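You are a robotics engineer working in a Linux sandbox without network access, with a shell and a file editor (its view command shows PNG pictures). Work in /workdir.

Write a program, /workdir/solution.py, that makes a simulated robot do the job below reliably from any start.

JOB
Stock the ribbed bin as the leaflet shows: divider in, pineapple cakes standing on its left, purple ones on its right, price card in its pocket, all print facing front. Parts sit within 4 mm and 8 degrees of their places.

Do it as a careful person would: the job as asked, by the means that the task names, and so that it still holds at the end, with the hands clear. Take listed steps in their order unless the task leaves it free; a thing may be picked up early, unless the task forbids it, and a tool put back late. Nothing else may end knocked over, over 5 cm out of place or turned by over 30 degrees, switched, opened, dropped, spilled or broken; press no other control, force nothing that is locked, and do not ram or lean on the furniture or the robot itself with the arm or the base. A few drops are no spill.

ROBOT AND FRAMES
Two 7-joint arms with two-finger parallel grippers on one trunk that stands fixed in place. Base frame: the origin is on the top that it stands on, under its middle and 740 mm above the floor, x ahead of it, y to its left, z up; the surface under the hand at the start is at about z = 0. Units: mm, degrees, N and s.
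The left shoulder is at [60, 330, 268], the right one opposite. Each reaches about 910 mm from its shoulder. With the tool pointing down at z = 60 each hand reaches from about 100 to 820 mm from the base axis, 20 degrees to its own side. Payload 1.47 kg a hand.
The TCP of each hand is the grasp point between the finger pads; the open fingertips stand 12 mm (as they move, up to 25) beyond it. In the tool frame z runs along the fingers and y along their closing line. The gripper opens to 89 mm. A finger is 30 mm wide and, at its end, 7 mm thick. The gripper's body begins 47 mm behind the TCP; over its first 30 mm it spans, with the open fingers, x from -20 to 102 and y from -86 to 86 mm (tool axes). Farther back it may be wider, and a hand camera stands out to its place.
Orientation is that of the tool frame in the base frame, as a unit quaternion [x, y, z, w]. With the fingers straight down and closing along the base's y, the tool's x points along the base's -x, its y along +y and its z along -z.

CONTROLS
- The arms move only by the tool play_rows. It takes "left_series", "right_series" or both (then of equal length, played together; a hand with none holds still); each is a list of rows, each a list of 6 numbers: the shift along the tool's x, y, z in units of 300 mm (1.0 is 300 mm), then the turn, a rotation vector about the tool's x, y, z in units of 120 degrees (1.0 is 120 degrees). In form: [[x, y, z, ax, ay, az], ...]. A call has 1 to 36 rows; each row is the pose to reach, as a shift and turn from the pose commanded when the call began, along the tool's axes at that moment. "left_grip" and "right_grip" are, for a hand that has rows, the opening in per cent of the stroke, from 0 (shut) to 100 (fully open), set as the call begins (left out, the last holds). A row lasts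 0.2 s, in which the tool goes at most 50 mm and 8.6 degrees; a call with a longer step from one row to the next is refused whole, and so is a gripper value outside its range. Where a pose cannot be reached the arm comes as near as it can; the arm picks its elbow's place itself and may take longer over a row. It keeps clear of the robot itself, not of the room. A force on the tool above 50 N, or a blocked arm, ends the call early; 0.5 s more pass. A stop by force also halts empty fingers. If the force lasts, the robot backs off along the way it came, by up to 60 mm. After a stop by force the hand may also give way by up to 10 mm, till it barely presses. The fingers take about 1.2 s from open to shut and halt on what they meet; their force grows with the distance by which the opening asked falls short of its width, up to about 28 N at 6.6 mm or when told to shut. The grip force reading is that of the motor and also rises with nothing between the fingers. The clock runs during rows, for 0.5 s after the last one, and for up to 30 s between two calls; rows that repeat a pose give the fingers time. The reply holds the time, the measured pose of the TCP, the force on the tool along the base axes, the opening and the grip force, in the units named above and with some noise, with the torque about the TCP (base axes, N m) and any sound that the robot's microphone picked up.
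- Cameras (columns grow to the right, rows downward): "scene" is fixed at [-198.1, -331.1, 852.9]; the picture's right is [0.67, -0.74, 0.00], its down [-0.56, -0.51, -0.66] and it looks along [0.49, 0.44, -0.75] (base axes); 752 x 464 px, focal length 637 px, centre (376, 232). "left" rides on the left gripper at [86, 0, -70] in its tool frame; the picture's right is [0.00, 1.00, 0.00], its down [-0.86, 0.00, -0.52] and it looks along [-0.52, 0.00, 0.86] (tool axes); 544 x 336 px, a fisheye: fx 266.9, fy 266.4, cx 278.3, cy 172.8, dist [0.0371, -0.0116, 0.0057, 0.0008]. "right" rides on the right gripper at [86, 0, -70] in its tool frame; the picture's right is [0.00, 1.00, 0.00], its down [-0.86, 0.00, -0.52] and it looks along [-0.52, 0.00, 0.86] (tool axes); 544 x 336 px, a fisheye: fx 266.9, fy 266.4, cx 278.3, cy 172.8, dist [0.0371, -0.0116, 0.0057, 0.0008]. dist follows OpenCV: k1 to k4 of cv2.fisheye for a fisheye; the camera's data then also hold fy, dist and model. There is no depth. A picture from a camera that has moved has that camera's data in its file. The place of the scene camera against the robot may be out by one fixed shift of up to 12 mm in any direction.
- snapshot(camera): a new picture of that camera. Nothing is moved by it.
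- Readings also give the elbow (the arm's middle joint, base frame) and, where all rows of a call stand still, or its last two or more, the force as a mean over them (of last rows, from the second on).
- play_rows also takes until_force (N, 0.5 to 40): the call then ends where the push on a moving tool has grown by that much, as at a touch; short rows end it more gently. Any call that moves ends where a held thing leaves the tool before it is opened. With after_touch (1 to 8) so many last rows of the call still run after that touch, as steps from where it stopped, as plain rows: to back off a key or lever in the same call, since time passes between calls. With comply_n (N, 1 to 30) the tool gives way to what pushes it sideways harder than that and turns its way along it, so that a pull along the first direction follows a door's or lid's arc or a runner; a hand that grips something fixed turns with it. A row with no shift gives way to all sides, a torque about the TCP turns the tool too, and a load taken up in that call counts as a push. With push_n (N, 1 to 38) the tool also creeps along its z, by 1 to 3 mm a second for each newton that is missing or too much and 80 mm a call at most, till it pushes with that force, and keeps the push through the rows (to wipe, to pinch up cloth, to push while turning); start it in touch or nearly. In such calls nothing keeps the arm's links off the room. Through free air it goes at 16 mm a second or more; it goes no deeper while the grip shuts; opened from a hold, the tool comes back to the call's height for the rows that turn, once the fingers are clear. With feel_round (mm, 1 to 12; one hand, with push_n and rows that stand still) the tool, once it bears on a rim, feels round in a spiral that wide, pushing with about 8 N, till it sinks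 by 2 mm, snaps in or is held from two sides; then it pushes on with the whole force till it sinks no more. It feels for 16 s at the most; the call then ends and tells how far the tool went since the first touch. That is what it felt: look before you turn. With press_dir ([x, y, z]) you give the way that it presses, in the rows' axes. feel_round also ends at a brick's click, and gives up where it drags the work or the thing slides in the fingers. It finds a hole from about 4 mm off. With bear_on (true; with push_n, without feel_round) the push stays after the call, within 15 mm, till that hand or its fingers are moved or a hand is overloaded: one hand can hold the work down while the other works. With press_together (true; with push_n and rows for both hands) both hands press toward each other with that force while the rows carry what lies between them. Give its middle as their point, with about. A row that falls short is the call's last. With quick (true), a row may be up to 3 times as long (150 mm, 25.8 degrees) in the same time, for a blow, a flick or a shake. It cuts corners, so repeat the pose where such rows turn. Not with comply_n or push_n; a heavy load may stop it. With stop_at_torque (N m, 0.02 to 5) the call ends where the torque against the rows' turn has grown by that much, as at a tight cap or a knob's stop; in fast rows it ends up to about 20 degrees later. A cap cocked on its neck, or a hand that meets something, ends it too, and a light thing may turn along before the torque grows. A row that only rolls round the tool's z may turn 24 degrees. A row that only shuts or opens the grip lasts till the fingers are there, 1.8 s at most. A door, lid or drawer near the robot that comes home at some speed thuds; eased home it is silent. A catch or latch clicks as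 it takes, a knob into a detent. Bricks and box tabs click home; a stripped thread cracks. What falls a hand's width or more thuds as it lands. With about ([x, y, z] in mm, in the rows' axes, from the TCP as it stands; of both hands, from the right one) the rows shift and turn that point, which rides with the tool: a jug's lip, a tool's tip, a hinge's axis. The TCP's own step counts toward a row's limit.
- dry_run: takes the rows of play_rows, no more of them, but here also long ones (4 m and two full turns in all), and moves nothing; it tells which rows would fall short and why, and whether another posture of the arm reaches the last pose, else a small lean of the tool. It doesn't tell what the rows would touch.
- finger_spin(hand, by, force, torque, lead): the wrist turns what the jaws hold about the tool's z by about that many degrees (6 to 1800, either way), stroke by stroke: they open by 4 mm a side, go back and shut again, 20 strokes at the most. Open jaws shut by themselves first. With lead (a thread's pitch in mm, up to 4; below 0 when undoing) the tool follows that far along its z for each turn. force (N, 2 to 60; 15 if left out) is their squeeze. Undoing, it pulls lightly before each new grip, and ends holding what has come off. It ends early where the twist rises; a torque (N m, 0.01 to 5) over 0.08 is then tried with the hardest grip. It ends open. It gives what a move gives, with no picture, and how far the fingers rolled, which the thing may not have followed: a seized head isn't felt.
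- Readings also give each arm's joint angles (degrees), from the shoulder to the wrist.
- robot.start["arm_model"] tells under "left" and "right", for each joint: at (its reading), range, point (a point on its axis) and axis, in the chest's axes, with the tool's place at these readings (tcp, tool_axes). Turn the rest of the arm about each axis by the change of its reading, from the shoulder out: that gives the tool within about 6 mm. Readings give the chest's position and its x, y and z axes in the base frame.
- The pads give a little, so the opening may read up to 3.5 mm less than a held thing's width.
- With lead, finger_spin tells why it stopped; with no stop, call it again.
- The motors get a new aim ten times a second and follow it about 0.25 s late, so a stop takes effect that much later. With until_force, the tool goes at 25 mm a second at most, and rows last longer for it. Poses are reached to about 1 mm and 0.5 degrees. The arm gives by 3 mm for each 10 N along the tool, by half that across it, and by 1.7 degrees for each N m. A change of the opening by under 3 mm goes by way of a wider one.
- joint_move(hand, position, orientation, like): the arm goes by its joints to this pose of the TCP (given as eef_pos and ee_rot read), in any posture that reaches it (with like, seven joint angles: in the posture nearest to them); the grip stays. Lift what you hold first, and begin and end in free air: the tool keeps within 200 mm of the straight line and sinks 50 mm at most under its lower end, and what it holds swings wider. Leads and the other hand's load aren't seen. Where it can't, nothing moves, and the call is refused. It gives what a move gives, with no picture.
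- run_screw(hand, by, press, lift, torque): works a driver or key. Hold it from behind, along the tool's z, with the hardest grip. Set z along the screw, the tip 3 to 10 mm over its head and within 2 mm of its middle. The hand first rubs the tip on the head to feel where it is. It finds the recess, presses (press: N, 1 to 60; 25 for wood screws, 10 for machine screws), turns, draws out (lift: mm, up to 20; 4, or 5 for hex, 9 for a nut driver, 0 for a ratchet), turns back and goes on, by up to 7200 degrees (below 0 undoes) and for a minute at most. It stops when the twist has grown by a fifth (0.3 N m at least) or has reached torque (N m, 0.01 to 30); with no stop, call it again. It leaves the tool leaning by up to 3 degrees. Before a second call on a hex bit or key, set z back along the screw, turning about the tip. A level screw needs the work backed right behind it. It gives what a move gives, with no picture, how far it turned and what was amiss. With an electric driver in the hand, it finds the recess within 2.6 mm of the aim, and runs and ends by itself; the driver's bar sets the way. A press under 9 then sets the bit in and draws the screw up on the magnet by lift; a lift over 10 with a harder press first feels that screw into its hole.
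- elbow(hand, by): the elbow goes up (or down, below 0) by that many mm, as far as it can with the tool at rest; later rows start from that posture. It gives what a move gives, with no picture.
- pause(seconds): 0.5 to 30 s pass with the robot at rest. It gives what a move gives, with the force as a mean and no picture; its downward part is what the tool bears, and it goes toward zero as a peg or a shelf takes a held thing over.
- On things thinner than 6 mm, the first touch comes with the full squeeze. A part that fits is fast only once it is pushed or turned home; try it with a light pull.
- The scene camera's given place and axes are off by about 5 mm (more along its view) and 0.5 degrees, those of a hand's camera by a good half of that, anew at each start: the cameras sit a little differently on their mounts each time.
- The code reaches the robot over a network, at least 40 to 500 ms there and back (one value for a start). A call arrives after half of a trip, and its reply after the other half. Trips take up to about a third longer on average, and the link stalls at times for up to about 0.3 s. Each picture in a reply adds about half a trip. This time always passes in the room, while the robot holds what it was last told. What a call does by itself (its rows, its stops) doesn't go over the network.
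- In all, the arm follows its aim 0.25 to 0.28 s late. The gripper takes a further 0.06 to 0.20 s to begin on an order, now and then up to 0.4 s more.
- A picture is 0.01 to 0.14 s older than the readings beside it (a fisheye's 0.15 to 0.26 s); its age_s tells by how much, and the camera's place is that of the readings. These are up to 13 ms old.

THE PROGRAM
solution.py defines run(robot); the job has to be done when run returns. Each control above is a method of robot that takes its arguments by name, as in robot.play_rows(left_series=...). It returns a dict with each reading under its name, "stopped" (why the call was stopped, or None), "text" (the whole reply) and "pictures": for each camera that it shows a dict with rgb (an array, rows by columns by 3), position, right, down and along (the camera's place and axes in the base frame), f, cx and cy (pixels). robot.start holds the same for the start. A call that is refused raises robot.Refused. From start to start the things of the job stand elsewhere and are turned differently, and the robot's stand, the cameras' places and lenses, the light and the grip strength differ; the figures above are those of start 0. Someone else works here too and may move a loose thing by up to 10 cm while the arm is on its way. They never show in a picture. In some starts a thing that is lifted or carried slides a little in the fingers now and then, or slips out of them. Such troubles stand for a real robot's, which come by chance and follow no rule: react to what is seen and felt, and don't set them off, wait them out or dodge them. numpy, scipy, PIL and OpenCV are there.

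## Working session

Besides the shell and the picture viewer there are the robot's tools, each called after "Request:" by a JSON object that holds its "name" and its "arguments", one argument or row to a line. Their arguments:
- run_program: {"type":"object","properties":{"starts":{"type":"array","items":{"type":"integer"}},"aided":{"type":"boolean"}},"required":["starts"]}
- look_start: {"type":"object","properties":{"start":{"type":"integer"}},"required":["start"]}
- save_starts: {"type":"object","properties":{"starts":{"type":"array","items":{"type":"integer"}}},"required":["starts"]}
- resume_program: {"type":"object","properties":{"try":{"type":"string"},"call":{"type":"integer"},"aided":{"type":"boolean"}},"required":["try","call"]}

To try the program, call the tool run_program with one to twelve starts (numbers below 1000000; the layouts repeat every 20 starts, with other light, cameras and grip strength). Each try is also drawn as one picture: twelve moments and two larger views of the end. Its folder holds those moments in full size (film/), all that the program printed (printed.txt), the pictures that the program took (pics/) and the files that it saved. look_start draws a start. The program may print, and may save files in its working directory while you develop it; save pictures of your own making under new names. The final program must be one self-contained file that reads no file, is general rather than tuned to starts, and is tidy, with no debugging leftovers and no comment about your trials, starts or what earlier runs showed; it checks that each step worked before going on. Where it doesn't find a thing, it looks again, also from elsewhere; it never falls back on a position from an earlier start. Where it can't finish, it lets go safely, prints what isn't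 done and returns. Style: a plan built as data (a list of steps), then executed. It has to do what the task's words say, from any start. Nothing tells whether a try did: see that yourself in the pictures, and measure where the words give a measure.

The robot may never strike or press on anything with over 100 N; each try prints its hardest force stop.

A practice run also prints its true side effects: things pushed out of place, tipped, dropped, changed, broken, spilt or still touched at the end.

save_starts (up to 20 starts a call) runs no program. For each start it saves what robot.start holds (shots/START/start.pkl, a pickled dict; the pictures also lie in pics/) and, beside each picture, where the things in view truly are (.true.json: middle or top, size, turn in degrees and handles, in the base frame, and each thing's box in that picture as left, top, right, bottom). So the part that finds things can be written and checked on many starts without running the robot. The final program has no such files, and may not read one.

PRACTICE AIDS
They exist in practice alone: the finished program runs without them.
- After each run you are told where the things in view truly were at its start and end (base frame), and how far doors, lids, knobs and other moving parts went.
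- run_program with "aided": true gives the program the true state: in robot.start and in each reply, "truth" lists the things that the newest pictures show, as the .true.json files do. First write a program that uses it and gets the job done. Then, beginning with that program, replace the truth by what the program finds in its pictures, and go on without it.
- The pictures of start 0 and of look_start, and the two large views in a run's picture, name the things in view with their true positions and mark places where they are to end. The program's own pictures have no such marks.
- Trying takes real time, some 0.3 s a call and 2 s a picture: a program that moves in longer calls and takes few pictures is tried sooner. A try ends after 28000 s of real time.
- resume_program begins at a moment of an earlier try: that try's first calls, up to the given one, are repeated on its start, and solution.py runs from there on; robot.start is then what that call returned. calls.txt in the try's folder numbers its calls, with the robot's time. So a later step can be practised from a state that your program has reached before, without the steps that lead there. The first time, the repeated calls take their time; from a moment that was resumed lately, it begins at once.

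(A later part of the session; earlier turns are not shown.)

```bash
cd /workdir/src; cat p5.py p6.py
```

```text
# ---------------------------------------------------------------- the arms

HOVER = 185.0       # height of the TCP at which an empty hand travels and looks
CLEAR = 130.0       # height at which the lower edge of a part is carried


class Arm:
    """One arm with its gripper and camera."""

    def __init__(self, robot, hand):
        self.robot, self.hand, self.reply = robot, hand, robot.start
        self.side = 1 if hand == 'left' else -1
        self.shoulder = np.array([60.0, 330.0 * self.side])
        self.rest = tool(310, 560, 270, -140) if hand == 'left' else tool(370, -450, 270, 160)
        self.aim, self.lens, self.opening = self.pose, Lens(), self.gap

    @property
    def pose(self):
        pose = frame(*self.reply[self.hand + '_eef_pos'])
        pose[:3, :3] = Rotation.from_quat(self.reply[self.hand + '_ee_rot']).as_matrix()
        return pose

    @property
    def gap(self):
        return self.reply[self.hand + '_finger_gap']

    @property
    def force(self):
        return np.array(self.reply[self.hand + '_wrist_force'])

    def bearing(self, pose):
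        """The direction of the wrist from the shoulder."""
        return heading(carry(pose, [0, 0, -250])[:2] - self.shoulder)

    def roll(self, pose):
        """How far the last joint has to be turned from its middle."""
        return wrap(self.bearing(pose) - yaw_of(pose) - 180)

    def crowding(self, pose):
        """By how much a pose brings the hand too near a pillar of the robot, or too far from its shoulder."""
        tcp, wrist, camera = carry(pose, [(0, 0, 0), (0, 0, -250), (100, 0, -60)])[:, :2]
        own, other, span = self.shoulder, self.shoulder * [1, -1], np.linalg.norm
        return sum(max(0, lack) for lack in (
            188 - span(wrist - own), 100 - span(camera - own), 228 - span(wrist - other), 170 - span(camera - other),
            210 - span(tcp - other), span(tcp - own) - 740))

    def rows(self, poses):
        return [(between(self.aim, pose) / [300, 300, 300, 120, 120, 120]).tolist() for pose in poses]

    def can_reach(self, poses, any_posture=False):
        text = self.robot.dry_run(**{self.hand + '_series': self.rows(poses)})['text']
        return 'fall short' not in text or (any_posture and 'another posture' in text)

    def move(self, way, pace=40, gap=None, touch=None, ease=False):
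        """Go through the poses in straight lines, no further than to a touch if one is given. True on arrival."""
        poses, start = [], self.aim
        for pose in way:
            step = between(start, pose)
            count = int(np.ceil(max(np.linalg.norm(step[:3]) / pace, np.linalg.norm(step[3:]) / 6, 1)))
            poses += [start @ twist(step * k / count) for k in range(1, count + 1)]
            start = pose
        if ease:
            poses[-1:] = [start @ twist(-step / count * left) for left in (0.35, 0.12, 0.03, 0)]
        options = {'until_force': touch} if touch else {}
        if gap is not None:
            self.opening = gap
            options[self.hand + '_grip'] = float(min(gap / 0.888, 100))
        for first in range(0, len(poses), 36):
            batch = poses[first:first + 36]
            self.reply = self.robot.play_rows(**{self.hand + '_series': self.rows(batch)}, **options)
            if self.reply['stopped'] or 'out of reach' in self.reply['text']:
                self.aim = self.pose
                if 'changed' in (self.reply['stopped'] or ''):
                    self.aim[:3, :3] = batch[-1][:3, :3]
                return False
            self.aim = batch[-1].copy()
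        return True

    def grip(self, gap):
        self.move([self.aim], gap=gap)

    def rise(self, height, pace=20):
        return self.move([at_height(self.aim, max(height, self.aim[2, 3]))], pace, ease=True)

    def travel(self, pose):
        """Go to a pose in free air, elbow up. True on arrival."""
        like = [-self.side * self.bearing(pose), -25, 0, 140, 0, 65, -self.side * self.roll(pose)]
        try:
            self.reply = self.robot.joint_move(hand=self.hand, position=pose[:3, 3].tolist(), like=list(map(float, like)),
                                               orientation=Rotation.from_matrix(pose[:3, :3]).as_quat().tolist())
        except self.robot.Refused:
            way = self.arc(pose)
            return self.can_reach(way) and self.move(way, ease=True)
        self.aim = self.pose if self.reply['stopped'] else pose.copy()
        return not self.reply['stopped']

    def arc(self, goal):
        """Poses on a way round the shoulder that doesn't wind up the last joint."""
        def polar(pose):
            out = pose[:2, 3] - self.shoulder
            return np.array([heading(out), np.linalg.norm(out), pose[2, 3],
                             self.bearing(pose) - self.roll(pose) - 180, np.degrees(np.arcsin(pose[2, 0]))])

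        way = np.linspace(polar(self.aim), polar(goal), 7)[1:-1]
        return [tool(*self.shoulder + frame(yaw=angle)[:2, 0] * radius, *rest) for angle, radius, *rest in way] + [goal]

    def look(self, gap=None):
        """A picture, taken once the arm and the fingers have come to rest."""
        self.move([self.aim] * 2, gap=gap)
        return View(self.robot.snapshot(camera=self.hand)['pictures'][self.hand], self.lens)

    def look_from(self, poses, gap=None):
        """A picture from the first of the poses that is roomy and can be reached, or None."""
        for pose in sorted(poses, key=self.crowding)[:3]:
            if self.travel(pose):
                return self.look(gap)
        return None

    def over(self, spot, height, turn, lean, aside=0.0):
        """The pose over a spot at which the camera is turned that far from pointing away from the shoulder."""
        return tool(*spot[:2], height, heading(spot[:2] - self.shoulder) + turn - 180, lean) @ frame(y=aside)


# ---------------------------------------------------------------- the job

class Trouble(Exception):
    """The job cannot go on."""


@dataclass(frozen=True, eq=False)
class Step:
    """One part to be put in the bin."""
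    text: str
    name: str
    seat: np.ndarray


PLAN = [
    Step('divider in its guides', 'divider', Bin.guides),
    *[Step(f'{name} cake in slot {round(slot[0, 3] / PITCH) + 3} from the front', name, slot)
      for name, column in CAKES.items() for slot in Bin.slots if slot[1, 3] == column],
    Step('price card in its pocket', 'card', Bin.pocket),
]


@dataclass(frozen=True, eq=False)
class Hold:
    """One way to hold a part: the arm, and the pose of its tool in the part's frame."""
    arm: Arm
    grasp: np.ndarray

    def cost(self, source, goal):
        poses = source @ self.grasp, goal @ self.grasp
        return (5 * tilt_of(self.grasp) + max(abs(self.arm.roll(pose)) for pose in poses)
                + sum(20 * self.arm.crowding(pose) + weight * np.linalg.norm(pose[:2, 3] - self.arm.shoulder)
                      for pose, weight in zip(poses, (0.4, 0.1))))


class Job:
    """The arms, what is known of the things on the table, and the moves that put a part in its place."""

    def __init__(self, robot):
        self.arms = [Arm(robot, 'right'), Arm(robot, 'left')]
        self.arm = None
        self.parts = []
        self.bin = Bin(self.parts)
        self.trays = [Tray('blue', self.parts), Tray('brown', self.parts)]
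        self.holders = [self.bin] + self.trays
        self.holds = {name: [Hold(arm, tool(0, offset, kind.grip + lean / 5, yaw, lean)) for arm in self.arms
                             for yaw in (90, -90) for lean in kind.leans for offset in kind.offsets]
                      for name, kind in KINDS.items()}
        self.left = list(PLAN)
        self.barred = set()

    def use(self, arm):
        """Work with this arm from now on, the other one standing aside."""
        for other in self.arms:
            if other is not arm and self.arm in (None, other):
                other.rise(HOVER)
                if not other.travel(other.rest):
                    raise Trouble(f'the {other.hand} arm cannot get out of the way')
        self.arm = arm

    def nearest_arm(self, spot):
        return min(self.arms, key=lambda arm: np.linalg.norm(spot[:2] - arm.shoulder))

    # ------------------------------------------------------------ looking

    def survey(self):
        """Find the bin, learn how the cameras sit, and find the trays and what is in them."""
        for arm in self.arms:
            self.use(arm)
            spot = np.array([330, 110 + 290 * arm.side])
            view = arm.look_from([tool(*spot, 290, 180, 25)], gap=88)
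            if self.bin.pose is None:
                self.locate(self.bin)
            self.calibrate()
            for tray in self.trays:
                pose = tray.seek(view, spot, 150) if view and tray.pose is None else None
                if pose is not None:
                    tray.pose = pose
                    tray.orient([view])
                    self.study(tray)
        for holder in self.trays * 2:
            if holder.pose is None or self.missing():
                self.study(holder, thorough=True)
        if self.missing():
            raise Trouble('not found: ' + ', '.join(self.missing()))

    def missing(self):
        """The names of the parts that are needed but not known to be anywhere."""
        names = [step.name for step in PLAN]
        return [name for name in KINDS for _ in range(names.count(name) - len(self.known(name)))]

    def known(self, name):
        return [part for part in self.parts if part.name == name and part.holder]

    def locate(self, holder, held=None):
        """Look for a bin or tray from high up: round its last place, then all over the table."""
        spots = [np.array([330, y]) for y in (80, -150, 300, -330, 480)]
        if holder.pose is not None:
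            spots = [holder.pose[:2, 3] + shift for shift in ((0, 0), (60, 80), (60, -80))] + spots
        for spot in spots:
            if not held and self.arm.crowding(tool(*spot, 0, 180)) > 0:
                self.use(self.nearest_arm(spot))
            poses = [self.arm.over(spot, 280, turn, 25) for turn in (0, 60, -60)]
            view = self.arm.look_from(poses, gap=None if held else 88)
            pose = view and holder.seek(view, spot, 170, self.in_hand(held))
            if pose is not None:
                holder.pose = levelled(pose)
                holder.orient([view])
                return
        raise Trouble(f'the {holder.name} is not to be seen')

    def calibrate(self):
        """Look at the empty bin from several sides to learn how this arm's camera sits, and where the pocket is."""
        arm, seen = self.arm, []
        for turn, lean, aside in 2 * [(0, 20, 0), (85, 10, 45), (-85, 5, -45), (40, 10, -45), (-40, 10, 45)]:
            spot = self.bin.pose[:3, 3]
            view = arm.look_from([arm.over(spot, 205, turn, lean, shift) for shift in (aside, 0, -aside)])
            pose = view and self.bin.seek(view, spot, 130)
            if pose is None:
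                continue
            self.bin.pose = levelled(pose)
            seen = [entry for entry in seen if distance(entry[1], pose) < 15] + [(view, pose)]
            views, poses = zip(*seen)
            if len(seen) >= 3 and self.bin.calibrate(views, poses) > 0.55:
                if self.bin.orient(views) or arm is not self.arms[0]:
                    return
        raise Trouble('the bin cannot be made out')

    def study(self, holder, thorough=False):
        """Look into a bin or tray from towards both its ends, and note what stands in it."""
        if holder.pose is None:
            self.locate(holder)
        self.use(self.arm if holder is self.bin else self.nearest_arm(holder.pose[:3, 3]))
        for _ in range(3):
            yaws = [-90, 90] if thorough else [-90]
            if holder is self.bin and not thorough:
                yaws = [min((-90, 90), key=lambda yaw: abs(self.arm.roll(holder.pose @ tool(0, 0, 200, yaw))))]
            views = []
            for yaw, end in itertools.product(yaws, (-1, 1)):
                poses = [holder.pose @ tool(end * x, holder.middle, 200, yaw) for x in (66, 44, 22, 0)]
                view = self.arm.look_from(poses, gap=88)
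                views += [view] if view else []
            if views and all([holder.follow(view) for view in views]):
                holder.take_stock(views)
                return
            self.locate(holder)
        raise Trouble(f'the {holder.name} cannot be made out')

    def in_hand(self, held):
        """The solid that the hand carries, where it hangs."""
        if not held:
            return []
        part, hold = held
        return [(part.kind.solid, self.arm.aim @ np.linalg.inv(hold.grasp))]

    def measure(self, part, view):
        """Bring the pose of the part and its holder up to date. False if the view doesn't bear them out."""
        if not part.holder.follow(view):
            return False
        if part.name in CAKES:
            offset = cake_offset(view, part.name, part.pose)
            if offset is None or colour_at(view, part.name, part.pose) < 0.6:
                return False
            if abs(offset) > 1.3:
                part.seat = part.seat @ frame(y=offset)
        return True

    # ------------------------------------------------------------ choosing

    def goal(self, part, seat):
        """The seat, turned round for the divider if that saves turning it."""
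        turn = wrap(yaw_of(self.bin.pose @ seat) - yaw_of(part.pose))
        return seat @ HALF_TURN if part.name == 'divider' and abs(turn) > 90 else seat

    def best_hold(self, part, goal):
        return min(((hold.cost(part.pose, goal) + 1e5 * ((part, hold) in self.barred), hold)
                    for hold in self.holds[part.name]), key=lambda entry: entry[0])

    def choose(self, step):
        """The part for this step, such that the parts that are left suit the places that are left."""
        there = self.bin.part_at(step.seat)
        if there and there.name == step.name:
            return there
        parts = [part for part in self.known(step.name) if not part.done]
        if not parts:
            raise Trouble(f'no {step.name} is to be found')
        steps = [other for other in self.left if other.name == step.name][:len(parts)]
        costs = [[self.best_hold(part, self.bin.pose @ self.goal(part, other.seat))[0] for part in parts]
                 for other in steps]
        return parts[linear_sum_assignment(costs)[1][0]]

    # ------------------------------------------------------------ handling

    def carry_out(self, step):
        for _ in range(8):
            part = self.choose(step)
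            seat = self.goal(part, step.seat)
            off = between(seat, part.seat)
            if part.holder is self.bin and np.linalg.norm(off[:3]) < 2.6 and np.linalg.norm(off[3:]) < 6:
                part.done = True
                return
            self.transfer(part, self.best_hold(part, self.bin.pose @ seat)[1], self.bin, seat)
        raise Trouble(f'the {step.name} does not go in')

    def transfer(self, part, hold, holder, seat):
        """Take a part to a seat and look at the result. What is known afterwards tells how far that went."""
        self.use(hold.arm)
        source = part.holder, part.seat
        if not self.pick(part, hold, holder.pose @ seat):
            return
        held = replace(hold, grasp=hold.grasp.copy())
        held.grasp[1, 3] = local(part.pose, self.arm.pose[:3, 3])[1]
        part.holder = None
        if not self.place(part, held, holder, seat) and self.holding(part):
            self.barred.add((part, hold))
            if not self.place(part, held, *source) and self.holding(part):
                raise Trouble(f'the {part.name} can be neither placed nor put back')
        if part.holder is None:
            print(f'The {part.name} slipped out of the fingers.')
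            self.recount([source[0], holder])
        elif part.name not in CAKES or not self.measure(part, self.arm.look()):
            self.study(part.holder)
            self.recount([])

    def recount(self, holders):
        """Get back a part that has gone missing near the hand, or look for it, first in the given holders."""
        spot = self.arm.aim[:3, 3]
        self.arm.rise(HOVER)
        for name in self.missing():
            if name in CAKES:
                Rescue(self, name).run(spot)
        for holder in dict.fromkeys(holders + self.holders):
            if self.missing():
                self.study(holder)
        if self.missing():
            raise Trouble('lost: ' + ', '.join(self.missing()))

    def holding(self, part):
        return part.kind.widths[0] < self.arm.gap < part.kind.widths[1] and self.arm.opening == 0

    def pick(self, part, hold, goal):
        """Close the fingers on a part. False if that didn't work, with the hand free again."""
        arm, holder, kind = self.arm, part.holder, part.kind
        if not arm.travel(at_height(part.pose @ hold.grasp, HOVER)):
            self.barred.add((part, hold))
            return False
        if not self.measure(part, arm.look(gap=kind.opening)):
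            self.study(holder)
            self.recount([])
            return False
        grasp = part.pose @ hold.grasp
        if not (arm.can_reach([grasp]) and arm.can_reach([goal @ hold.grasp], any_posture=True)):
            self.barred.add((part, hold))
            return False
        grasp = at_height(grasp, self.lowest(holder, part.seat, grasp[2, 3]))
        arm.move([at_height(grasp, arm.aim[2, 3] - 10), raised(grasp, 40)], pace=25, ease=True)
        arm.move([grasp], pace=5, touch=6)
        if part.name in CAKES and 3 < arm.pose[2, 3] - grasp[2, 3] < 20:
            # The backs of the fingers have caught on the packs beside it: ease those apart.
            arm.move([at_height(grasp, arm.pose[2, 3] + 4)], gap=46)
            arm.grip(32)
            arm.move([grasp], pace=4, touch=6)
        if arm.pose[2, 3] - grasp[2, 3] < 10:
            arm.grip(0)
            if self.holding(part):
                return True
            arm.grip(kind.opening)
        arm.rise(HOVER)
        self.study(holder)
        return False

    def lowest(self, holder, seat, height):
        """The height down to which the TCP may go: next to the bin's back wall the fingers have little room."""
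        return max(height, 86) if holder is self.bin and seat[0, 3] > 80 else height

    def place(self, part, hold, holder, seat):
        """Carry the held part to a seat, lower it in and let go. False if it was lost or doesn't go in."""
        arm, home = self.arm, holder.pose @ seat @ hold.grasp
        height = CLEAR + part.kind.middle + hold.grasp[2, 3]
        if np.linalg.norm(between(arm.aim, home)) < 25:
            above = arm.aim[2, 3] + 4
            arm.move([at_height(arm.aim, above), at_height(home, above)], pace=4, ease=True)
            if self.lower(part, hold, holder, seat, [home]):
                return True
        for _ in range(4):
            arm.rise(height)
            if not (self.holding(part) and arm.travel(at_height(holder.pose @ seat @ hold.grasp, height))):
                return False
            view = arm.look()
            if not self.holding(part):
                return False
            if not holder.follow(view, self.in_hand((part, hold))):
                self.locate(holder, (part, hold))
                continue
            way = [holder.pose @ frame(x, 0, z) @ seat @ hold.grasp for x, z in self.entry(part, holder)]
            arm.move([at_height(way[0], height - 8)], pace=10, ease=True)
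            if self.holding(part) and self.lower(part, hold, holder, seat, way):
                return True
        arm.rise(height)
        return False

    def lower(self, part, hold, holder, seat, way):
        """Lower the held part along the way, and let go if it comes to stand at about the right height."""
        arm, home = self.arm, (holder.pose @ seat @ hold.grasp)[2, 3]
        bottom = self.lowest(holder, seat, home - 8)
        way = [pose for pose in way if bottom < pose[2, 3] < arm.aim[2, 3]] + [at_height(way[-1], bottom)]
        touched = not arm.move(way, pace=5, touch=5)
        if not (self.holding(part) and (touched or part.name in CAKES) and arm.pose[2, 3] - home < part.kind.sag):
            return False
        arm.grip(part.kind.opening + 0.5 if part.name in CAKES else 12)
        part.holder, part.seat = holder, seat
        arm.rise(HOVER)
        return True

    def entry(self, part, holder):
        """The way in, as offsets along the holder and up. The divider is first brought against the back wall."""
        if part.name == 'divider' and holder is self.bin:
            return [(-4, 86), (2, 84), (0.8, 80)]
        return [(0, 20)]

    def withdraw(self):
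        """Let go, if need be after setting the load down gently, and take both hands out of the way."""
        arm = self.arm
        if arm and arm.opening == 0 and arm.gap > 0.8:
            arm.move([at_height(arm.aim, 40)], pace=5, touch=4)
            arm.grip(arm.gap + 8)
        for arm in self.arms:
            arm.rise(HOVER)
            if arm is self.arm:
                arm.travel(arm.rest)
```

```bash
cd /workdir/src; cat p7.py p8.py drop.py spy.py; cat lib2.py
```

```text
# ---------------------------------------------------------------- standing a fallen pack up again

MEETING = np.array([320.0, 0.0, 260.0])     # where the hands meet, well above everything on the table


def grasps():
    """Ways to take a lying or leaning pack: (tool in the pack's frame, gap of the fingers, drawback)."""
    for turn, yaw, depth, skew, gap in itertools.product(range(0, 360, 15), (90, -90), (30, 41), (0, 15, -15, 30, -30), (38, 56)):
        grasp = frame(roll=turn) @ tool(0, 0, depth - 12, yaw) @ frame(roll=skew) @ frame(z=-12)
        yield grasp, gap, abs(skew) * 0.6 + (depth - 30) + (56 - gap) * 0.4
    for face, yaw, offset, lean, depth, skew in itertools.product((90, -90), (90, -90), (0, 13, -13, 26, -26),
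                                                                  (0, 20, -20), (7, 11), (0, 12, -12, 24, -24)):
        grasp = (frame(y=offset, pitch=face) @ tool(0, 0, 0, yaw, lean) @ frame(roll=skew)
                 @ frame(z=37 * abs(np.sin(np.radians(skew))) - depth))
        yield grasp, 88, abs(skew) + abs(lean) * 0.4 + 2 * (depth - 7) + 12 - 0.2 * offset * grasp[1, 0]


def upright(grasp):
    """Whether a pack held like this can be stood in a rack."""
    return abs(grasp[0, 1]) > 0.9 and tilt_of(grasp) < (35 if grasp[2, 0] > 0 else 18)


def pointing(down, across):
    """The axes of a frame that has its -z along one direction and its y along another."""
    z = -down / np.linalg.norm(down)
    x = np.cross(across, z) / np.linalg.norm(np.cross(across, z))
    pose = np.eye(4)
    pose[:3, :3] = np.stack([x, np.cross(z, x), z], 1)
    return pose


class Rescue:
    """Gets a pack that has slipped out of the fingers to stand in a slot again."""

    def __init__(self, job, name):
        self.job, self.part, self.tried = job, Part(name, None, frame()), []

    def run(self, spot):
        job, missing = self.job, len(self.job.missing())
        for _ in range(7):
            pose, holder = self.find(spot)
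            spot = pose[:3, 3]
            if holder is None and self.take(pose):
                holder = self.stand_up()
                spot = job.arm.aim[:3, 3]
            if holder:
                job.study(holder)
                if len(job.missing()) < missing:
                    return
        raise Trouble(f'the fallen {self.part.name} cake cannot be stood up')

    def sighting(self, views):
        others = [(*part.solid, part.name == self.part.name) for holder in self.job.holders for part in holder.parts]
        ribs = [(RIB, holder.pose @ rib, False) for holder in self.job.holders for rib in holder.ribs]
        return Sighting(views, self.part.name, others + ribs)

    def find(self, spot):
        """The pose of the pack, looked for round the spot first, and the holder if it stands in a slot of one."""
        job = self.job
        spots = [spot[:2]] + sorted((np.array([x, y]) for x in (230, 430) for y in range(-380, 600, 190)),
                                    key=lambda other: np.linalg.norm(other - spot[:2]))
        for _ in range(len(spots) + 3):
            spot = spots.pop(0)
            if job.arm.crowding(job.arm.over(spot, 0, 0, 0)) > 0 or np.linalg.norm(spot - job.arm.shoulder) > 560:
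                job.use(job.nearest_arm(spot))
            views = self.look_round(spot)
            if len(views) > 1:
                sighting = self.sighting(views)
                pose, score = sighting.find((*spot, 55), (130, 130, 48))
                if score > 600 and np.linalg.norm(pose[:2, 3] - spot) < 50:
                    return pose, self.slotted(sighting, pose, score)
                if score > 400 and np.linalg.norm(pose[:2, 3] - spot) >= 50:
                    spots.insert(0, pose[:2, 3])
            if not spots:
                break
        raise Trouble(f'the fallen {self.part.name} cake is not to be seen')

    def look_round(self, spot):
        arm, views = self.job.arm, []
        for turn, lean, aside in ((-95, 0, 0), (0, 0, 0), (0, 25, 70), (95, 0, 0)):
            poses = [arm.over(spot, HOVER, turn, lean) @ frame(x=x, y=y) for x, y in ((-aside, 0), (0, 60), (0, -60))]
            view = arm.look_from([at_height(pose, HOVER) for pose in poses], gap=88)
            views += [view] if view else []
        for holder, view in itertools.product(self.job.holders, views):
            if np.linalg.norm(holder.pose[:2, 3] - spot) < 170:
                holder.follow(view)
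        return views

    def slotted(self, sighting, pose, score):
        """The holder in one of whose slots the pack stands upright, or None."""
        for holder in self.job.holders:
            seats = [holder.pose @ seat @ frame(y=y) for seat in holder.free_seats() for y in range(-10, 11, 2)]
            seats = [seat for seat in seats if distance(seat, pose) < 12]
            if seats and sighting.score(np.array(seats)).max() > 0.85 * score:
                return holder
        return None

    def surroundings(self):
        """Everything that the hand should keep off. The leaflet leans back behind the trays, with a wall behind it."""
        x, y = np.mean([tray.pose[:2, 3] for tray in self.job.trays], 0)
        leaflet = Prism([(145, 0), (290, 265), (340, 0)], 450, spacing=15)
        room = [(box(3000, 3000, -100, 0, spacing=999), frame()), (box(100, 3000, 0, 900, spacing=999), frame(x + 400))]
        return room + [(leaflet, frame(x, y))] + [solid for holder in self.job.holders for solid in holder.solids]

    def choices(self, pose):
        """Ways to take the pack where it lies, best first: (arm, tool, gap)."""
        things = [(solid, where) for solid, where in self.surroundings() if solid.distance(where, [pose[:3, 3]]) < 250]
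        options = []
        for (grasp, gap, drawback), arm in itertools.product(grasps(), self.job.arms):
            at = pose @ grasp
            if tilt_of(at) < 55:
                repeats = sum(np.linalg.norm(between(at, other)) < 15 for other in self.tried)
                cost = (drawback + tilt_of(at) ** 2 / 80 + 3 * arm.crowding(at) + max(abs(arm.roll(at)) - 110, 0)
                        + np.linalg.norm(at[:2, 3] - arm.shoulder) / 20 + 40 * repeats)
                options.append((cost, arm, at, gap))
        ranked = []
        for cost, arm, at, gap in sorted(options, key=lambda option: option[0]):
            if len(ranked) > 5 and cost > ranked[5][0]:
                break
            room = min(clearance(placed(at, hand(gap)), things), clearance(placed(at, hand(gap)), [(PACK, pose)]) + 1)
            ranked = sorted(ranked + [(cost + 2 * max(4 - room, 0) ** 2, room, arm, at, gap)], key=lambda option: option[0])
        return ranked[:6]

    def take(self, pose):
        """Pick the pack up from where it lies. True if it hangs in the hand."""
        for _, room, arm, at, gap in self.choices(pose):
            self.tried.append(at)
            before = at @ frame(z=-70)
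            self.job.use(arm)
            if not (arm.travel(at_height(before, max(HOVER + 15, before[2, 3]))) and arm.can_reach([before, at])):
                continue
            arm.move([before], pace=25, gap=gap, touch=5)
            arm.move([at], pace=4, touch=5)
            if distance(arm.pose, at) < 9:
                arm.grip(0)
                arm.move([raised(arm.aim, 15)] * 5, pace=5)
                if arm.gap > 15 and np.linalg.norm(arm.force) < 3:
                    arm.rise(HOVER + 35)
                    return arm.gap > 15
                arm.move([raised(arm.aim, -15)], pace=5, touch=5)
                arm.grip(gap)
            arm.move([arm.aim @ frame(z=-40)], pace=15)
            arm.rise(HOVER + 15)
            return False
        return False

    def stand_up(self):
        """Pass the pack from hand to hand until one has it from above, and stand it in a rack. Returns that tray."""
        job, grasp = self.job, self.inspect()
        for _ in range(4):
            if grasp is None or upright(grasp):
                break
            grasp = self.hand_over(grasp)
        if grasp is not None and upright(grasp):
            hold, things = Hold(job.arm, grasp), self.surroundings()

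            def cost(place):
                pose = place[0].pose @ place[1]
                return hold.cost(pose, pose) + 50 * max(1 - clearance(placed(pose @ grasp, hand(34)), things), 0)

            for tray, seat in sorted(((tray, seat) for tray in job.trays for seat in tray.free_seats()), key=cost)[:3]:
                if job.holding(self.part) and job.place(self.part, hold, tray, seat):
                    return tray
        if job.arm.gap > 15:
            raise Trouble(f'the fallen {self.part.name} cake cannot be turned upright')
        return None

    def partner(self):
        return next(arm for arm in self.job.arms if arm is not self.job.arm)

    def inspect(self):
        """Show the held pack to both cameras. Returns the pose of the tool in the pack's frame, or None if it's lost."""
        arm, other = self.job.arm, self.partner()
        if not arm.travel(frame(*MEETING, roll=-70 * arm.side) @ tool(0, 0, 0, 180) @ frame(z=-20)):
            return None
        views = [other.look_from([frame(*MEETING, roll=-tilt * other.side) @ tool(0, 0, 130, 180)], gap=88)
                 for tilt in (30, 75)]
        views = [view for view in views if view] + [arm.look()]
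        other.travel(other.rest)
        if arm.gap < 15:
            return None
        pose, _ = self.sighting(views).find(MEETING, (40, 40, 40))
        grasp = np.linalg.inv(pose) @ arm.pose
        if arm.gap < 35:
            # The fingers lie flat on its faces.
            turn = np.degrees(np.arctan2(grasp[1, 2], -grasp[2, 2]))
            grasp = frame(0, *grasp[1:3, 3], roll=turn) @ tool(0, 0, 0, -90 * np.sign(grasp[0, 1]))
        return grasp

    def hand_over(self, given):
        """The other hand takes the pack by its faces, as nearly from its top as there is room for. Returns that grasp."""
        giver, taker = self.job.arm, self.partner()
        in_the_way = placed(given, hand(round(giver.gap))) + placed(given, hand(min(round(giver.gap) + 14, 88)))
        options = []
        for turn, yaw, offset in itertools.product(range(-180, 180, 15), (90, -90), (0, 10, -10, 18, -18)):
            grasp = frame(roll=turn) @ tool(0, offset, 30, yaw)
            if -0.87 < grasp[:3, 2] @ given[:3, 2] < 0.3:
                room = clearance(placed(grasp, hand(52)) + placed(grasp, hand(30)), in_the_way)
                if room > 3:
                    cost = abs(turn) + abs(offset) if upright(grasp) else 300 + abs(abs(turn) - 130) + abs(offset)
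                    options.append((cost - 3 * min(room, 10), grasp))
        for (_, grasp), yaw in itertools.product(sorted(options, key=lambda option: option[0])[:6], (0, 25, -25)):
            ways = given[:3, 2], grasp[:3, 2]
            pose = frame(*MEETING, yaw) @ np.linalg.inv(pointing(ways[0] + ways[1], giver.side * (ways[1] - ways[0])))
            ready = pose @ grasp @ frame(z=-100)
            if (giver.can_reach([pose @ given], any_posture=True) and giver.travel(pose @ given) and taker.travel(ready)
                    and taker.can_reach([pose @ grasp]) and giver.can_reach([pose @ given @ frame(z=-70)])):
                taker.grip(52)
                taker.move([pose @ grasp], pace=5, touch=6)
                if giver.gap > 15 and distance(taker.pose, pose @ grasp) < 8:
                    taker.grip(0)
                    if 20 < taker.gap < 38:
                        giver.grip(min(giver.gap + 14, 88))
                        giver.move([pose @ given @ frame(z=-70)], pace=12)
                        self.job.use(taker)
                        return grasp if taker.gap > 15 else None
                    taker.grip(52)
                taker.move([ready], pace=12)
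            taker.travel(taker.rest)
            if giver.gap < 15:
                break
        return None


def run(robot):
    job = Job(robot)
    try:
        job.survey()
        while job.left:
            job.carry_out(job.left[0])
            print('Done:', job.left.pop(0).text)
    except (Trouble, robot.Refused) as trouble:
        print(f'Stopped: {trouble}. Not done:', '; '.join(step.text for step in job.left))
    job.withdraw()


# ================================================================ development only: let packs fall on purpose
_place, _dropped = Job.place, set()
def _dropping(job, part, hold, holder, seat):
    arm, key = job.arm, len(job.left)
    rng = np.random.default_rng([key, int(abs(arm.robot.start['right_wrist_force'][0]) * 100), int(job.bin.pose[0, 3] * 10)])
    if part.name in CAKES and holder is job.bin and key not in _dropped and rng.random() < DROP_RATE:
        _dropped.add(key)
        height = CLEAR + part.kind.middle + hold.grasp[2, 3]; arm.rise(height)
        a, b = arm.aim, at_height(holder.pose @ seat @ hold.grasp, height)
        f = float(np.clip(rng.uniform(-.35, 1.2), 0, 1))
        ya = arm.bearing(a) - arm.roll(a) - 180; yb = arm.bearing(b) - arm.roll(b) - 180
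        p = frame(*(a[:3, 3] * (1 - f) + b[:3, 3] * f), f * (yb - ya)) @ frame(*-a[:3, 3]) @ a
        p = p @ twist([0, rng.choice([-1, 1]) * rng.uniform(4, 14), 0, rng.normal() * 5, rng.normal() * 3, rng.normal() * 3])
        if arm.travel(p):
            arm.move([arm.aim] * 4, gap=50); arm.grip(0); print('    DROP at f=%.2f' % f, _p(p)); return False
    return _place(job, part, hold, holder, seat)
Job.place = _dropping
DROP_RATE = 0.5


# ================================================================ development only
import pickle as _pickle, sys as _sys, traceback as _tb, time as _time
_run = run
class _Spy:
    def __init__(s, robot): s._r, s.log, s.start, s.Refused = robot, [('start', '', {}, robot.start)], robot.start, robot.Refused
    def __getattr__(s, name):
        def call(**kw):
            f, tag = _sys._getframe(1), []
            while f.f_code.co_name not in ('run', '<module>'): tag.insert(0, f.f_code.co_name); f = f.f_back
            tag = '.'.join(t for t in tag if t not in ('carry_out', 'transfer', '<listcomp>', 'survey'))
            try: r = getattr(s._r, name)(**kw)
            except s.Refused as e:
                s.log.append((name, tag, kw, {'refused': str(e)})); print('   #%d %s REFUSED %s' % (len(s.log) - 1, tag, str(e)[:90])); raise
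            s.log.append((name, tag, kw, r)); n = len(s.log) - 1
            if name == 'dry_run':
                if 'fall short' in r['text']: print('   #%d %s %s' % (n, tag, r['text'][:190]))
            elif name != 'snapshot':
                h = kw.get('hand') or ('left' if 'left_series' in kw else 'right'); st = r['stopped'] or ''
                if st and 'changed' not in st or 'out of reach' in r['text']: print('   #%d %s t=%.0f at %s STOP %s %s' % (n, tag, r['time'], r[h + '_eef_pos'], st[:70], [l[:120] for l in r['text'].split('\n') if 'out of reach' in l]))
            return r
        return call
def _trace(cls, name, text):
    f = getattr(cls, name)
    def g(*a, **k):
        r = f(*a, **k); t = text(r, *a)
        if t: print('   ', t)
        return r
    setattr(cls, name, g)
def _p(pose): return np.round([*pose[:3, 3], yaw_of(pose)], 1).tolist()
_trace(Holder, 'take_stock', lambda r, h, v: 'stock %s %s: ' % (h.name, _p(h.pose)) + ' '.join('%s%s(%.0f,%.1f|%.1f)' % (p.name[:2], "'" * int(abs(yaw_of(p.seat)) > 135), *p.seat[:2, 3], p.certainty) for p in h.parts))
_trace(Bin, 'calibrate', lambda r, h, v, p: 'cal %d %.2f %s %s' % (len(v), r, _p(h.pose), np.round(v[0].lens.mount, 1).tolist()))
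_trace(Holder, 'follow', lambda r, h, *a: not r and 'LOST SIGHT of ' + h.name)
_trace(Job, 'pick', lambda r, j, p, h, g: 'pick %s %s %s %.0f %.0f -> %s gap %.1f t=%.0f' % (p.name, p.holder and _p(p.pose), h.arm.hand, yaw_of(h.grasp), tilt_of(h.grasp), r, h.arm.gap, h.arm.reply['time']))
_trace(Job, 'measure', lambda r, j, p, v: (not r or abs(abs(p.seat[1, 3]) - (54 if p.holder is j.bin else 35)) > .1 and p.name in CAKES) and 'measure %s %s %s' % (p.name, r, _p(p.seat)))
def run(robot):
    spy = _Spy(robot)
    try: _run(spy)
    except Exception: _tb.print_exc(file=_sys.stdout)
    finally:
        _pickle.dump(spy.log, open('log.pkl', 'wb')); print('calls', len(spy.log)); print('=' * 2600)
def _q(P): return '%s n%s top%s' % (P[:3, 3].round().astype(int).tolist(), P[:3, 0].round(2).tolist(), P[:3, 2].round(2).tolist())
def _g(G): return 'None' if G is None else 'at%s z%s y%s x%s' % (G[:3, 3].round().astype(int).tolist(), *[G[:3, i].round(2).tolist() for i in (2, 1, 0)])
_trace(Sighting, 'find', lambda r, s, *a: 'sight %d views %s score %.0f' % (len(s.views), _q(r[0]), r[1]))
_trace(Rescue, 'slotted', lambda r, *a: r and 'slotted in ' + r.name)
_trace(Rescue, 'choices', lambda r, s, P: 'choice cost %.0f room %.1f %s gap %d tilt %.0f %s' % (*r[0][:2], r[0][2].hand, r[0][4], tilt_of(r[0][3]), _g(np.linalg.inv(P) @ r[0][3])))
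_trace(Rescue, 'take', lambda r, s, P: 'take %s gap %.1f t=%.0f' % (r, s.job.arm.gap, s.job.arm.reply['time']))
_trace(Rescue, 'inspect', lambda r, s: 'inspect ' + _g(r))
_trace(Rescue, 'hand_over', lambda r, s, g: 'handed %s gap %.1f' % (_g(r), s.job.arm.gap))
_trace(Rescue, 'stand_up', lambda r, s: 'stood in %s t=%.0f' % (r and r.name, s.job.arm.reply['time']))
import pickle,glob,time,sys,re,ast
for f in sorted(glob.glob('/workdir/src/p[1-9].py')): exec(open(f).read())
exec('def '+'def '.join(open('/workdir/src/lib.py').read().split('\ndef ',2)[2].replace('\ndef ','\n\0').split('\0')).split('RUNS=')[0])
def log(run): return pickle.load(open(glob.glob(f'/workdir/runs/{run}*/log.pkl')[0],'rb'))
def views(run):
    L=log(run); txt=open(glob.glob(f'/workdir/runs/{run}*/printed.txt')[0]).read(); lens={c:Lens() for c in('left','right','scene')}; out=[]; T={}; last=None
    cals=[]
    for l in txt.split('\n'):
        if l.strip().startswith('cal '): cals.append(ast.literal_eval(l[l.rindex('['):]))
        elif l.strip().startswith('stock') and cals:
            c='right' if not lens['right'].known else 'left'
            if not lens[c].known: lens[c].mount,lens[c].known=cals[-1],True
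            cals=[]
    for k,(name,tag,kw,r) in enumerate(L):
        if 'left_eef_pos' in r: last=r
        for t in r.get('truth',[]): T[t['name']]=t
        if name=='snapshot':
            c=kw['camera']; v=View(r['pictures'][c],lens[c]); v.cam,v.tag,v.k,v.last,v.truth,v.T=c,tag,k,last,r.get('truth'),dict(T); out.append(v)
    return out
def sheet(V,cols=3,sc=1):
    ims=[]
    for v in V:
        im=cv2.resize(v.picture['rgb'],(int(544*sc),int(336*sc))); cv2.putText(im,'%d %s'%(v.k,v.tag),(3,12),0,.45,(255,0,0)); ims.append(im)
    save(grid(ims,cols))
def tilt(P): return np.degrees(np.arccos(np.clip(P[2,2],-1,1)))
def outline(v,P,sc=1,im=None,col=(255,0,0)):
    y=np.linspace(-48,48,25); z=np.linspace(-37,37,20)
    im=dots(v,carry(P,[(0,a,-37) for a in y]+[(0,s*48,b) for b in z for s in(1,-1)]),sc,col,im)
    return dots(v,carry(P,[(0,a,37) for a in y]),sc,(0,255,0),im)
def rectify(v,P,side):
    y,z=np.meshgrid(np.arange(-55,55,.5),np.arange(45,-45,-.5)); px=v.project(carry(P,np.dstack([side*bulge(y,z),y,z]))).astype(np.float32)
    return cv2.remap(v.picture['rgb'],px,None,cv2.INTER_LINEAR), cv2.remap(v.maps['evidence'],px,None,cv2.INTER_LINEAR)
```

Request:
{"name": "run_program", "arguments": {
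  "starts": [410,411,412,413],
  "aided": true
}}

```text
start 410: the program ran to its end; ended at 483 s after 270 calls; force stops 0; side effects: none; picture: runs/021_start410/film.png
truly, at the start (base frame, mm): ribbed cake bin middle [262.0, 82.0, 53.0], turned -82.0 degrees; bin divider middle [273.0, 459.0, 52.0], turned -88.0 degrees; sleeved price card middle [285.0, -245.0, 37.0], turned -180.0 degrees; purple yam cake pack middle [189.0, 355.0, 45.0], turned -88.0 degrees; pineapple cake pack middle [233.0, 357.0, 45.0], turned -88.0 degrees; pineapple cake pack middle [277.0, 358.0, 45.0], turned 92.0 degrees; purple yam cake pack middle [321.0, 360.0, 45.0], turned -88.0 degrees; pineapple cake pack middle [365.0, 362.0, 45.0], turned -88.0 degrees; purple yam cake pack middle [197.0, -145.0, 45.0], turned 90.0 degrees; pineapple cake pack middle [241.0, -145.0, 45.0], turned -90.0 degrees; purple yam cake pack middle [285.0, -145.0, 45.0], turned -90.0 degrees; pineapple cake pack middle [329.0, -145.0, 45.0], turned -90.0 degrees; purple yam cake pack middle [373.0, -145.0, 45.0], turned -90.0 degrees; cake display leaflet middle [530.0, 79.0, 133.0], turned -91.0 degrees; blue cake tray middle [285.0, -180.0, 23.0], turned -90.0 degrees; brown cake tray middle [276.0, 393.0, 23.0], turned -88.0 degrees
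truly, at the end (base frame, mm): ribbed cake bin middle [262.0, 81.0, 53.0], turned -82.0 degrees; bin divider middle [267.0, 82.0, 48.0], turned -82.0 degrees; sleeved price card middle [286.0, -245.0, 37.0], turned 180.0 degrees; purple yam cake pack middle [189.0, 355.0, 45.0], turned -88.0 degrees; pineapple cake pack middle [233.0, 357.0, 45.0], turned -88.0 degrees; pineapple cake pack middle [277.0, 358.0, 45.0], turned 92.0 degrees; purple yam cake pack middle [321.0, 360.0, 45.0], turned -88.0 degrees; pineapple cake pack middle [365.0, 362.0, 45.0], turned -88.0 degrees; purple yam cake pack middle [198.0, -145.0, 45.0], turned 90.0 degrees; pineapple cake pack middle [259.0, -66.0, 24.0], turned -172.0 degrees; purple yam cake pack middle [287.0, -146.0, 45.0], turned -90.0 degrees; pineapple cake pack middle [330.0, -145.0, 45.0], turned -90.0 degrees; purple yam cake pack middle [374.0, -145.0, 45.0], turned -90.0 degrees; brown cake tray middle [276.0, 393.0, 23.0], turned -88.0 degrees; blue cake tray middle [286.0, -180.0, 23.0], turned -90.0 degrees
==================================================================================================================================================================================================================================================================================================================================================================================================================================================================================================================================================================================================================================================================================================================================================================================================================================================================================================================================================================================================================================================================================================================================================================================================================================================================================================================================================================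=================================================================================================================================================================================================================================================================================================================================================================================================================================================================================================================================================================================================================================================================================================================================================================================================================================================================================================================================================================================================================================================================================================================================================================================================================================

start 411: the program ran to its end; ended at 502 s after 285 calls; force stops 0; side effects: none; picture: runs/021_start411/film.png
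truly, at the start (base frame, mm): ribbed cake bin middle [230.0, 38.0, 53.0], turned -76.0 degrees; bin divider middle [285.0, 376.0, 52.0], turned -90.0 degrees; sleeved price card middle [285.0, -295.0, 37.0], turned -180.0 degrees; purple yam cake pack middle [197.0, 275.0, 45.0], turned -90.0 degrees; pineapple cake pack middle [241.0, 275.0, 45.0], turned -90.0 degrees; pineapple cake pack middle [285.0, 275.0, 45.0], turned 90.0 degrees; purple yam cake pack middle [329.0, 275.0, 45.0], turned -90.0 degrees; pineapple cake pack middle [373.0, 275.0, 45.0], turned -90.0 degrees; purple yam cake pack middle [197.0, -195.0, 45.0], turned 90.0 degrees; pineapple cake pack middle [241.0, -195.0, 45.0], turned -90.0 degrees; purple yam cake pack middle [285.0, -195.0, 45.0], turned -90.0 degrees; pineapple cake pack middle [329.0, -195.0, 45.0], turned -90.0 degrees; purple yam cake pack middle [373.0, -195.0, 45.0], turned -90.0 degrees; cake display leaflet middle [526.0, 40.0, 133.0], turned -90.0 degrees; blue cake tray middle [285.0, -230.0, 23.0], turned -90.0 degrees; brown cake tray middle [285.0, 310.0, 23.0], turned -90.0 degrees
truly, at the end (base frame, mm): ribbed cake bin middle [230.0, 38.0, 53.0], turned -76.0 degrees; bin divider middle [235.0, 39.0, 48.0], turned -76.0 degrees; sleeved price card middle [285.0, -295.0, 37.0], turned -180.0 degrees; purple yam cake pack middle [196.0, 274.0, 45.0], turned -90.0 degrees; pineapple cake pack middle [242.0, 276.0, 45.0], turned -90.0 degrees; pineapple cake pack middle [287.0, 269.0, 45.0], turned 90.0 degrees; purple yam cake pack middle [331.0, 274.0, 45.0], turned -90.0 degrees; pineapple cake pack middle [373.0, 275.0, 45.0], turned -90.0 degrees; purple yam cake pack middle [197.0, -195.0, 45.0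], turned 90.0 degrees; pineapple cake pack middle [241.0, -195.0, 45.0], turned -90.0 degrees; purple yam cake pack middle [285.0, -195.0, 45.0], turned -90.0 degrees; pineapple cake pack middle [329.0, -195.0, 45.0], turned -90.0 degrees; purple yam cake pack middle [373.0, -195.0, 45.0], turned -90.0 degrees; blue cake tray middle [285.0, -230.0, 23.0], turned -90.0 degrees; brown cake tray middle [285.0, 309.0, 23.0], turned -90.0 degrees
=================================================================================================================================================================================================================================================================================================================================================================================================================================================================================================================================================================================================================================================================================================================================================================================================================================================================================================================================================================================================================================================================================================================================================================================================================================================================================================================================================================================================================================================================================================================================================================================================================================================================================================================================================================================================================================================================================================================================================================================================================================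==================================================================================================================================================================================================================================================================================================================================================================================================================================================================================================================================================================

start 412: the program ran to its end; ended at 486 s after 290 calls; force stops 0; side effects: none; picture: runs/021_start412/film.png
truly, at the start (base frame, mm): ribbed cake bin middle [314.0, 105.0, 53.0], turned -87.0 degrees; bin divider middle [335.0, 426.0, 52.0], turned -90.0 degrees; sleeved price card middle [335.0, -245.0, 37.0], turned -180.0 degrees; purple yam cake pack middle [247.0, 325.0, 45.0], turned -90.0 degrees; pineapple cake pack middle [291.0, 325.0, 45.0], turned -90.0 degrees; pineapple cake pack middle [335.0, 325.0, 45.0], turned 90.0 degrees; purple yam cake pack middle [379.0, 325.0, 45.0], turned -90.0 degrees; pineapple cake pack middle [423.0, 325.0, 45.0], turned -90.0 degrees; purple yam cake pack middle [247.0, -145.0, 45.0], turned 90.0 degrees; pineapple cake pack middle [291.0, -145.0, 45.0], turned -90.0 degrees; purple yam cake pack middle [335.0, -145.0, 45.0], turned -90.0 degrees; pineapple cake pack middle [379.0, -145.0, 45.0], turned -90.0 degrees; purple yam cake pack middle [423.0, -145.0, 45.0], turned -90.0 degrees; cake display leaflet middle [576.0, 90.0, 133.0], turned -90.0 degrees; brown cake tray middle [335.0, 360.0, 23.0], turned -90.0 degrees; blue cake tray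 middle [335.0, -180.0, 23.0], turned -90.0 degrees
truly, at the end (base frame, mm): ribbed cake bin middle [314.0, 105.0, 53.0], turned -87.0 degrees; bin divider middle [320.0, 105.0, 48.0], turned -87.0 degrees; sleeved price card middle [335.0, -245.0, 37.0], turned -180.0 degrees; purple yam cake pack middle [246.0, 325.0, 45.0], turned -90.0 degrees; pineapple cake pack middle [322.0, 159.0, 41.0], turned -87.0 degrees; pineapple cake pack middle [275.0, 158.0, 41.0], turned -87.0 degrees; purple yam cake pack middle [378.0, 325.0, 45.0], turned -90.0 degrees; pineapple cake pack middle [302.0, 250.0, 25.0], turned -178.0 degrees; purple yam cake pack middle [246.0, -145.0, 45.0], turned 90.0 degrees; pineapple cake pack middle [365.0, 161.0, 41.0], turned -87.0 degrees; purple yam cake pack middle [337.0, -145.0, 45.0], turned -90.0 degrees; pineapple cake pack middle [409.0, 165.0, 41.0], turned -88.0 degrees; purple yam cake pack middle [423.0, -145.0, 45.0], turned -90.0 degrees; brown cake tray middle [335.0, 360.0, 23.0], turned -90.0 degrees; blue cake tray middle [335.0, -180.0, 23.0], turned -90.0 degrees
===========================================================================================================================================================================================================================================================================================================================================================================================================================================================================================================================================================================================================================================================================================================================================================================================================================================================================================================================================================================================================================================================================================================================================================================================================================================================================================================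========================================================================================================================================================================================================================================================================================================================================================================================================================================================================================================================================================================================================================================================================================================================================================================================================================================================================================================================================================================================================================================================================================================================================================================================================================================================================================

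start 413: the program ran to its end; ended at 541 s after 269 calls; force stops 1, the hardest at 50 N; side effects: none; picture: runs/021_start413/film.png
truly, at the start (base frame, mm): ribbed cake bin middle [359.0, -42.0, 53.0], turned -86.0 degrees; bin divider middle [382.0, 318.0, 52.0], turned -92.0 degrees; sleeved price card middle [385.0, -345.0, 37.0], turned -180.0 degrees; purple yam cake pack middle [290.0, 220.0, 45.0], turned -92.0 degrees; pineapple cake pack middle [334.0, 218.0, 45.0], turned -92.0 degrees; pineapple cake pack middle [378.0, 217.0, 45.0], turned 88.0 degrees; purple yam cake pack middle [422.0, 215.0, 45.0], turned -92.0 degrees; pineapple cake pack middle [466.0, 213.0, 45.0], turned -92.0 degrees; purple yam cake pack middle [297.0, -245.0, 45.0], turned 90.0 degrees; pineapple cake pack middle [341.0, -245.0, 45.0], turned -90.0 degrees; purple yam cake pack middle [385.0, -245.0, 45.0], turned -90.0 degrees; pineapple cake pack middle [429.0, -245.0, 45.0], turned -90.0 degrees; purple yam cake pack middle [473.0, -245.0, 45.0], turned -90.0 degrees; blue cake tray middle [385.0, -280.0, 23.0], turned -90.0 degrees; brown cake tray middle [380.0, 252.0, 23.0], turned -92.0 degrees; cake display leaflet middle [626.0, -10.0, 133.0], turned -90.0 degrees
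truly, at the end (base frame, mm): ribbed cake bin middle [363.0, -46.0, 53.0], turned -85.0 degrees; bin divider middle [368.0, -45.0, 48.0], turned -85.0 degrees; sleeved price card middle [385.0, -345.0, 37.0], turned -180.0 degrees; purple yam cake pack middle [289.0, 220.0, 45.0], turned -92.0 degrees; pineapple cake pack middle [372.0, 3.0, 52.0], turned -177.0 degrees; pineapple cake pack middle [410.0, 13.0, 41.0], turned -85.0 degrees; purple yam cake pack middle [423.0, 215.0, 45.0], turned -92.0 degrees; pineapple cake pack middle [456.0, 16.0, 41.0], turned -85.0 degrees; purple yam cake pack middle [297.0, -245.0, 45.0], turned 90.0 degrees; pineapple cake pack middle [341.0, -245.0, 45.0], turned -90.0 degrees; purple yam cake pack middle [385.0, -245.0, 45.0], turned -90.0 degrees; pineapple cake pack middle [429.0, -245.0, 45.0], turned -90.0 degrees; purple yam cake pack middle [473.0, -245.0, 45.0], turned -90.0 degrees; blue cake tray middle [385.0, -280.0, 23.0], turned -90.0 degrees; brown cake tray middle [380.0, 252.0, 23.0], turned -92.0 degrees
=================================================================================================================================================================================================================================================================================================================================================================================================================================================================================================================================================================================================================================================================================================================================================================================================================================================================================================================================================================================================================================================================================================================================================================================================================================================================================================================================================================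==================================================================================================================================================================================================================================================================================================================================================================================================================================================================================================================================================================================================================================================================================================================================================================================================================================================================================================================================================================================================================================================================================================================================================================================================================================
```

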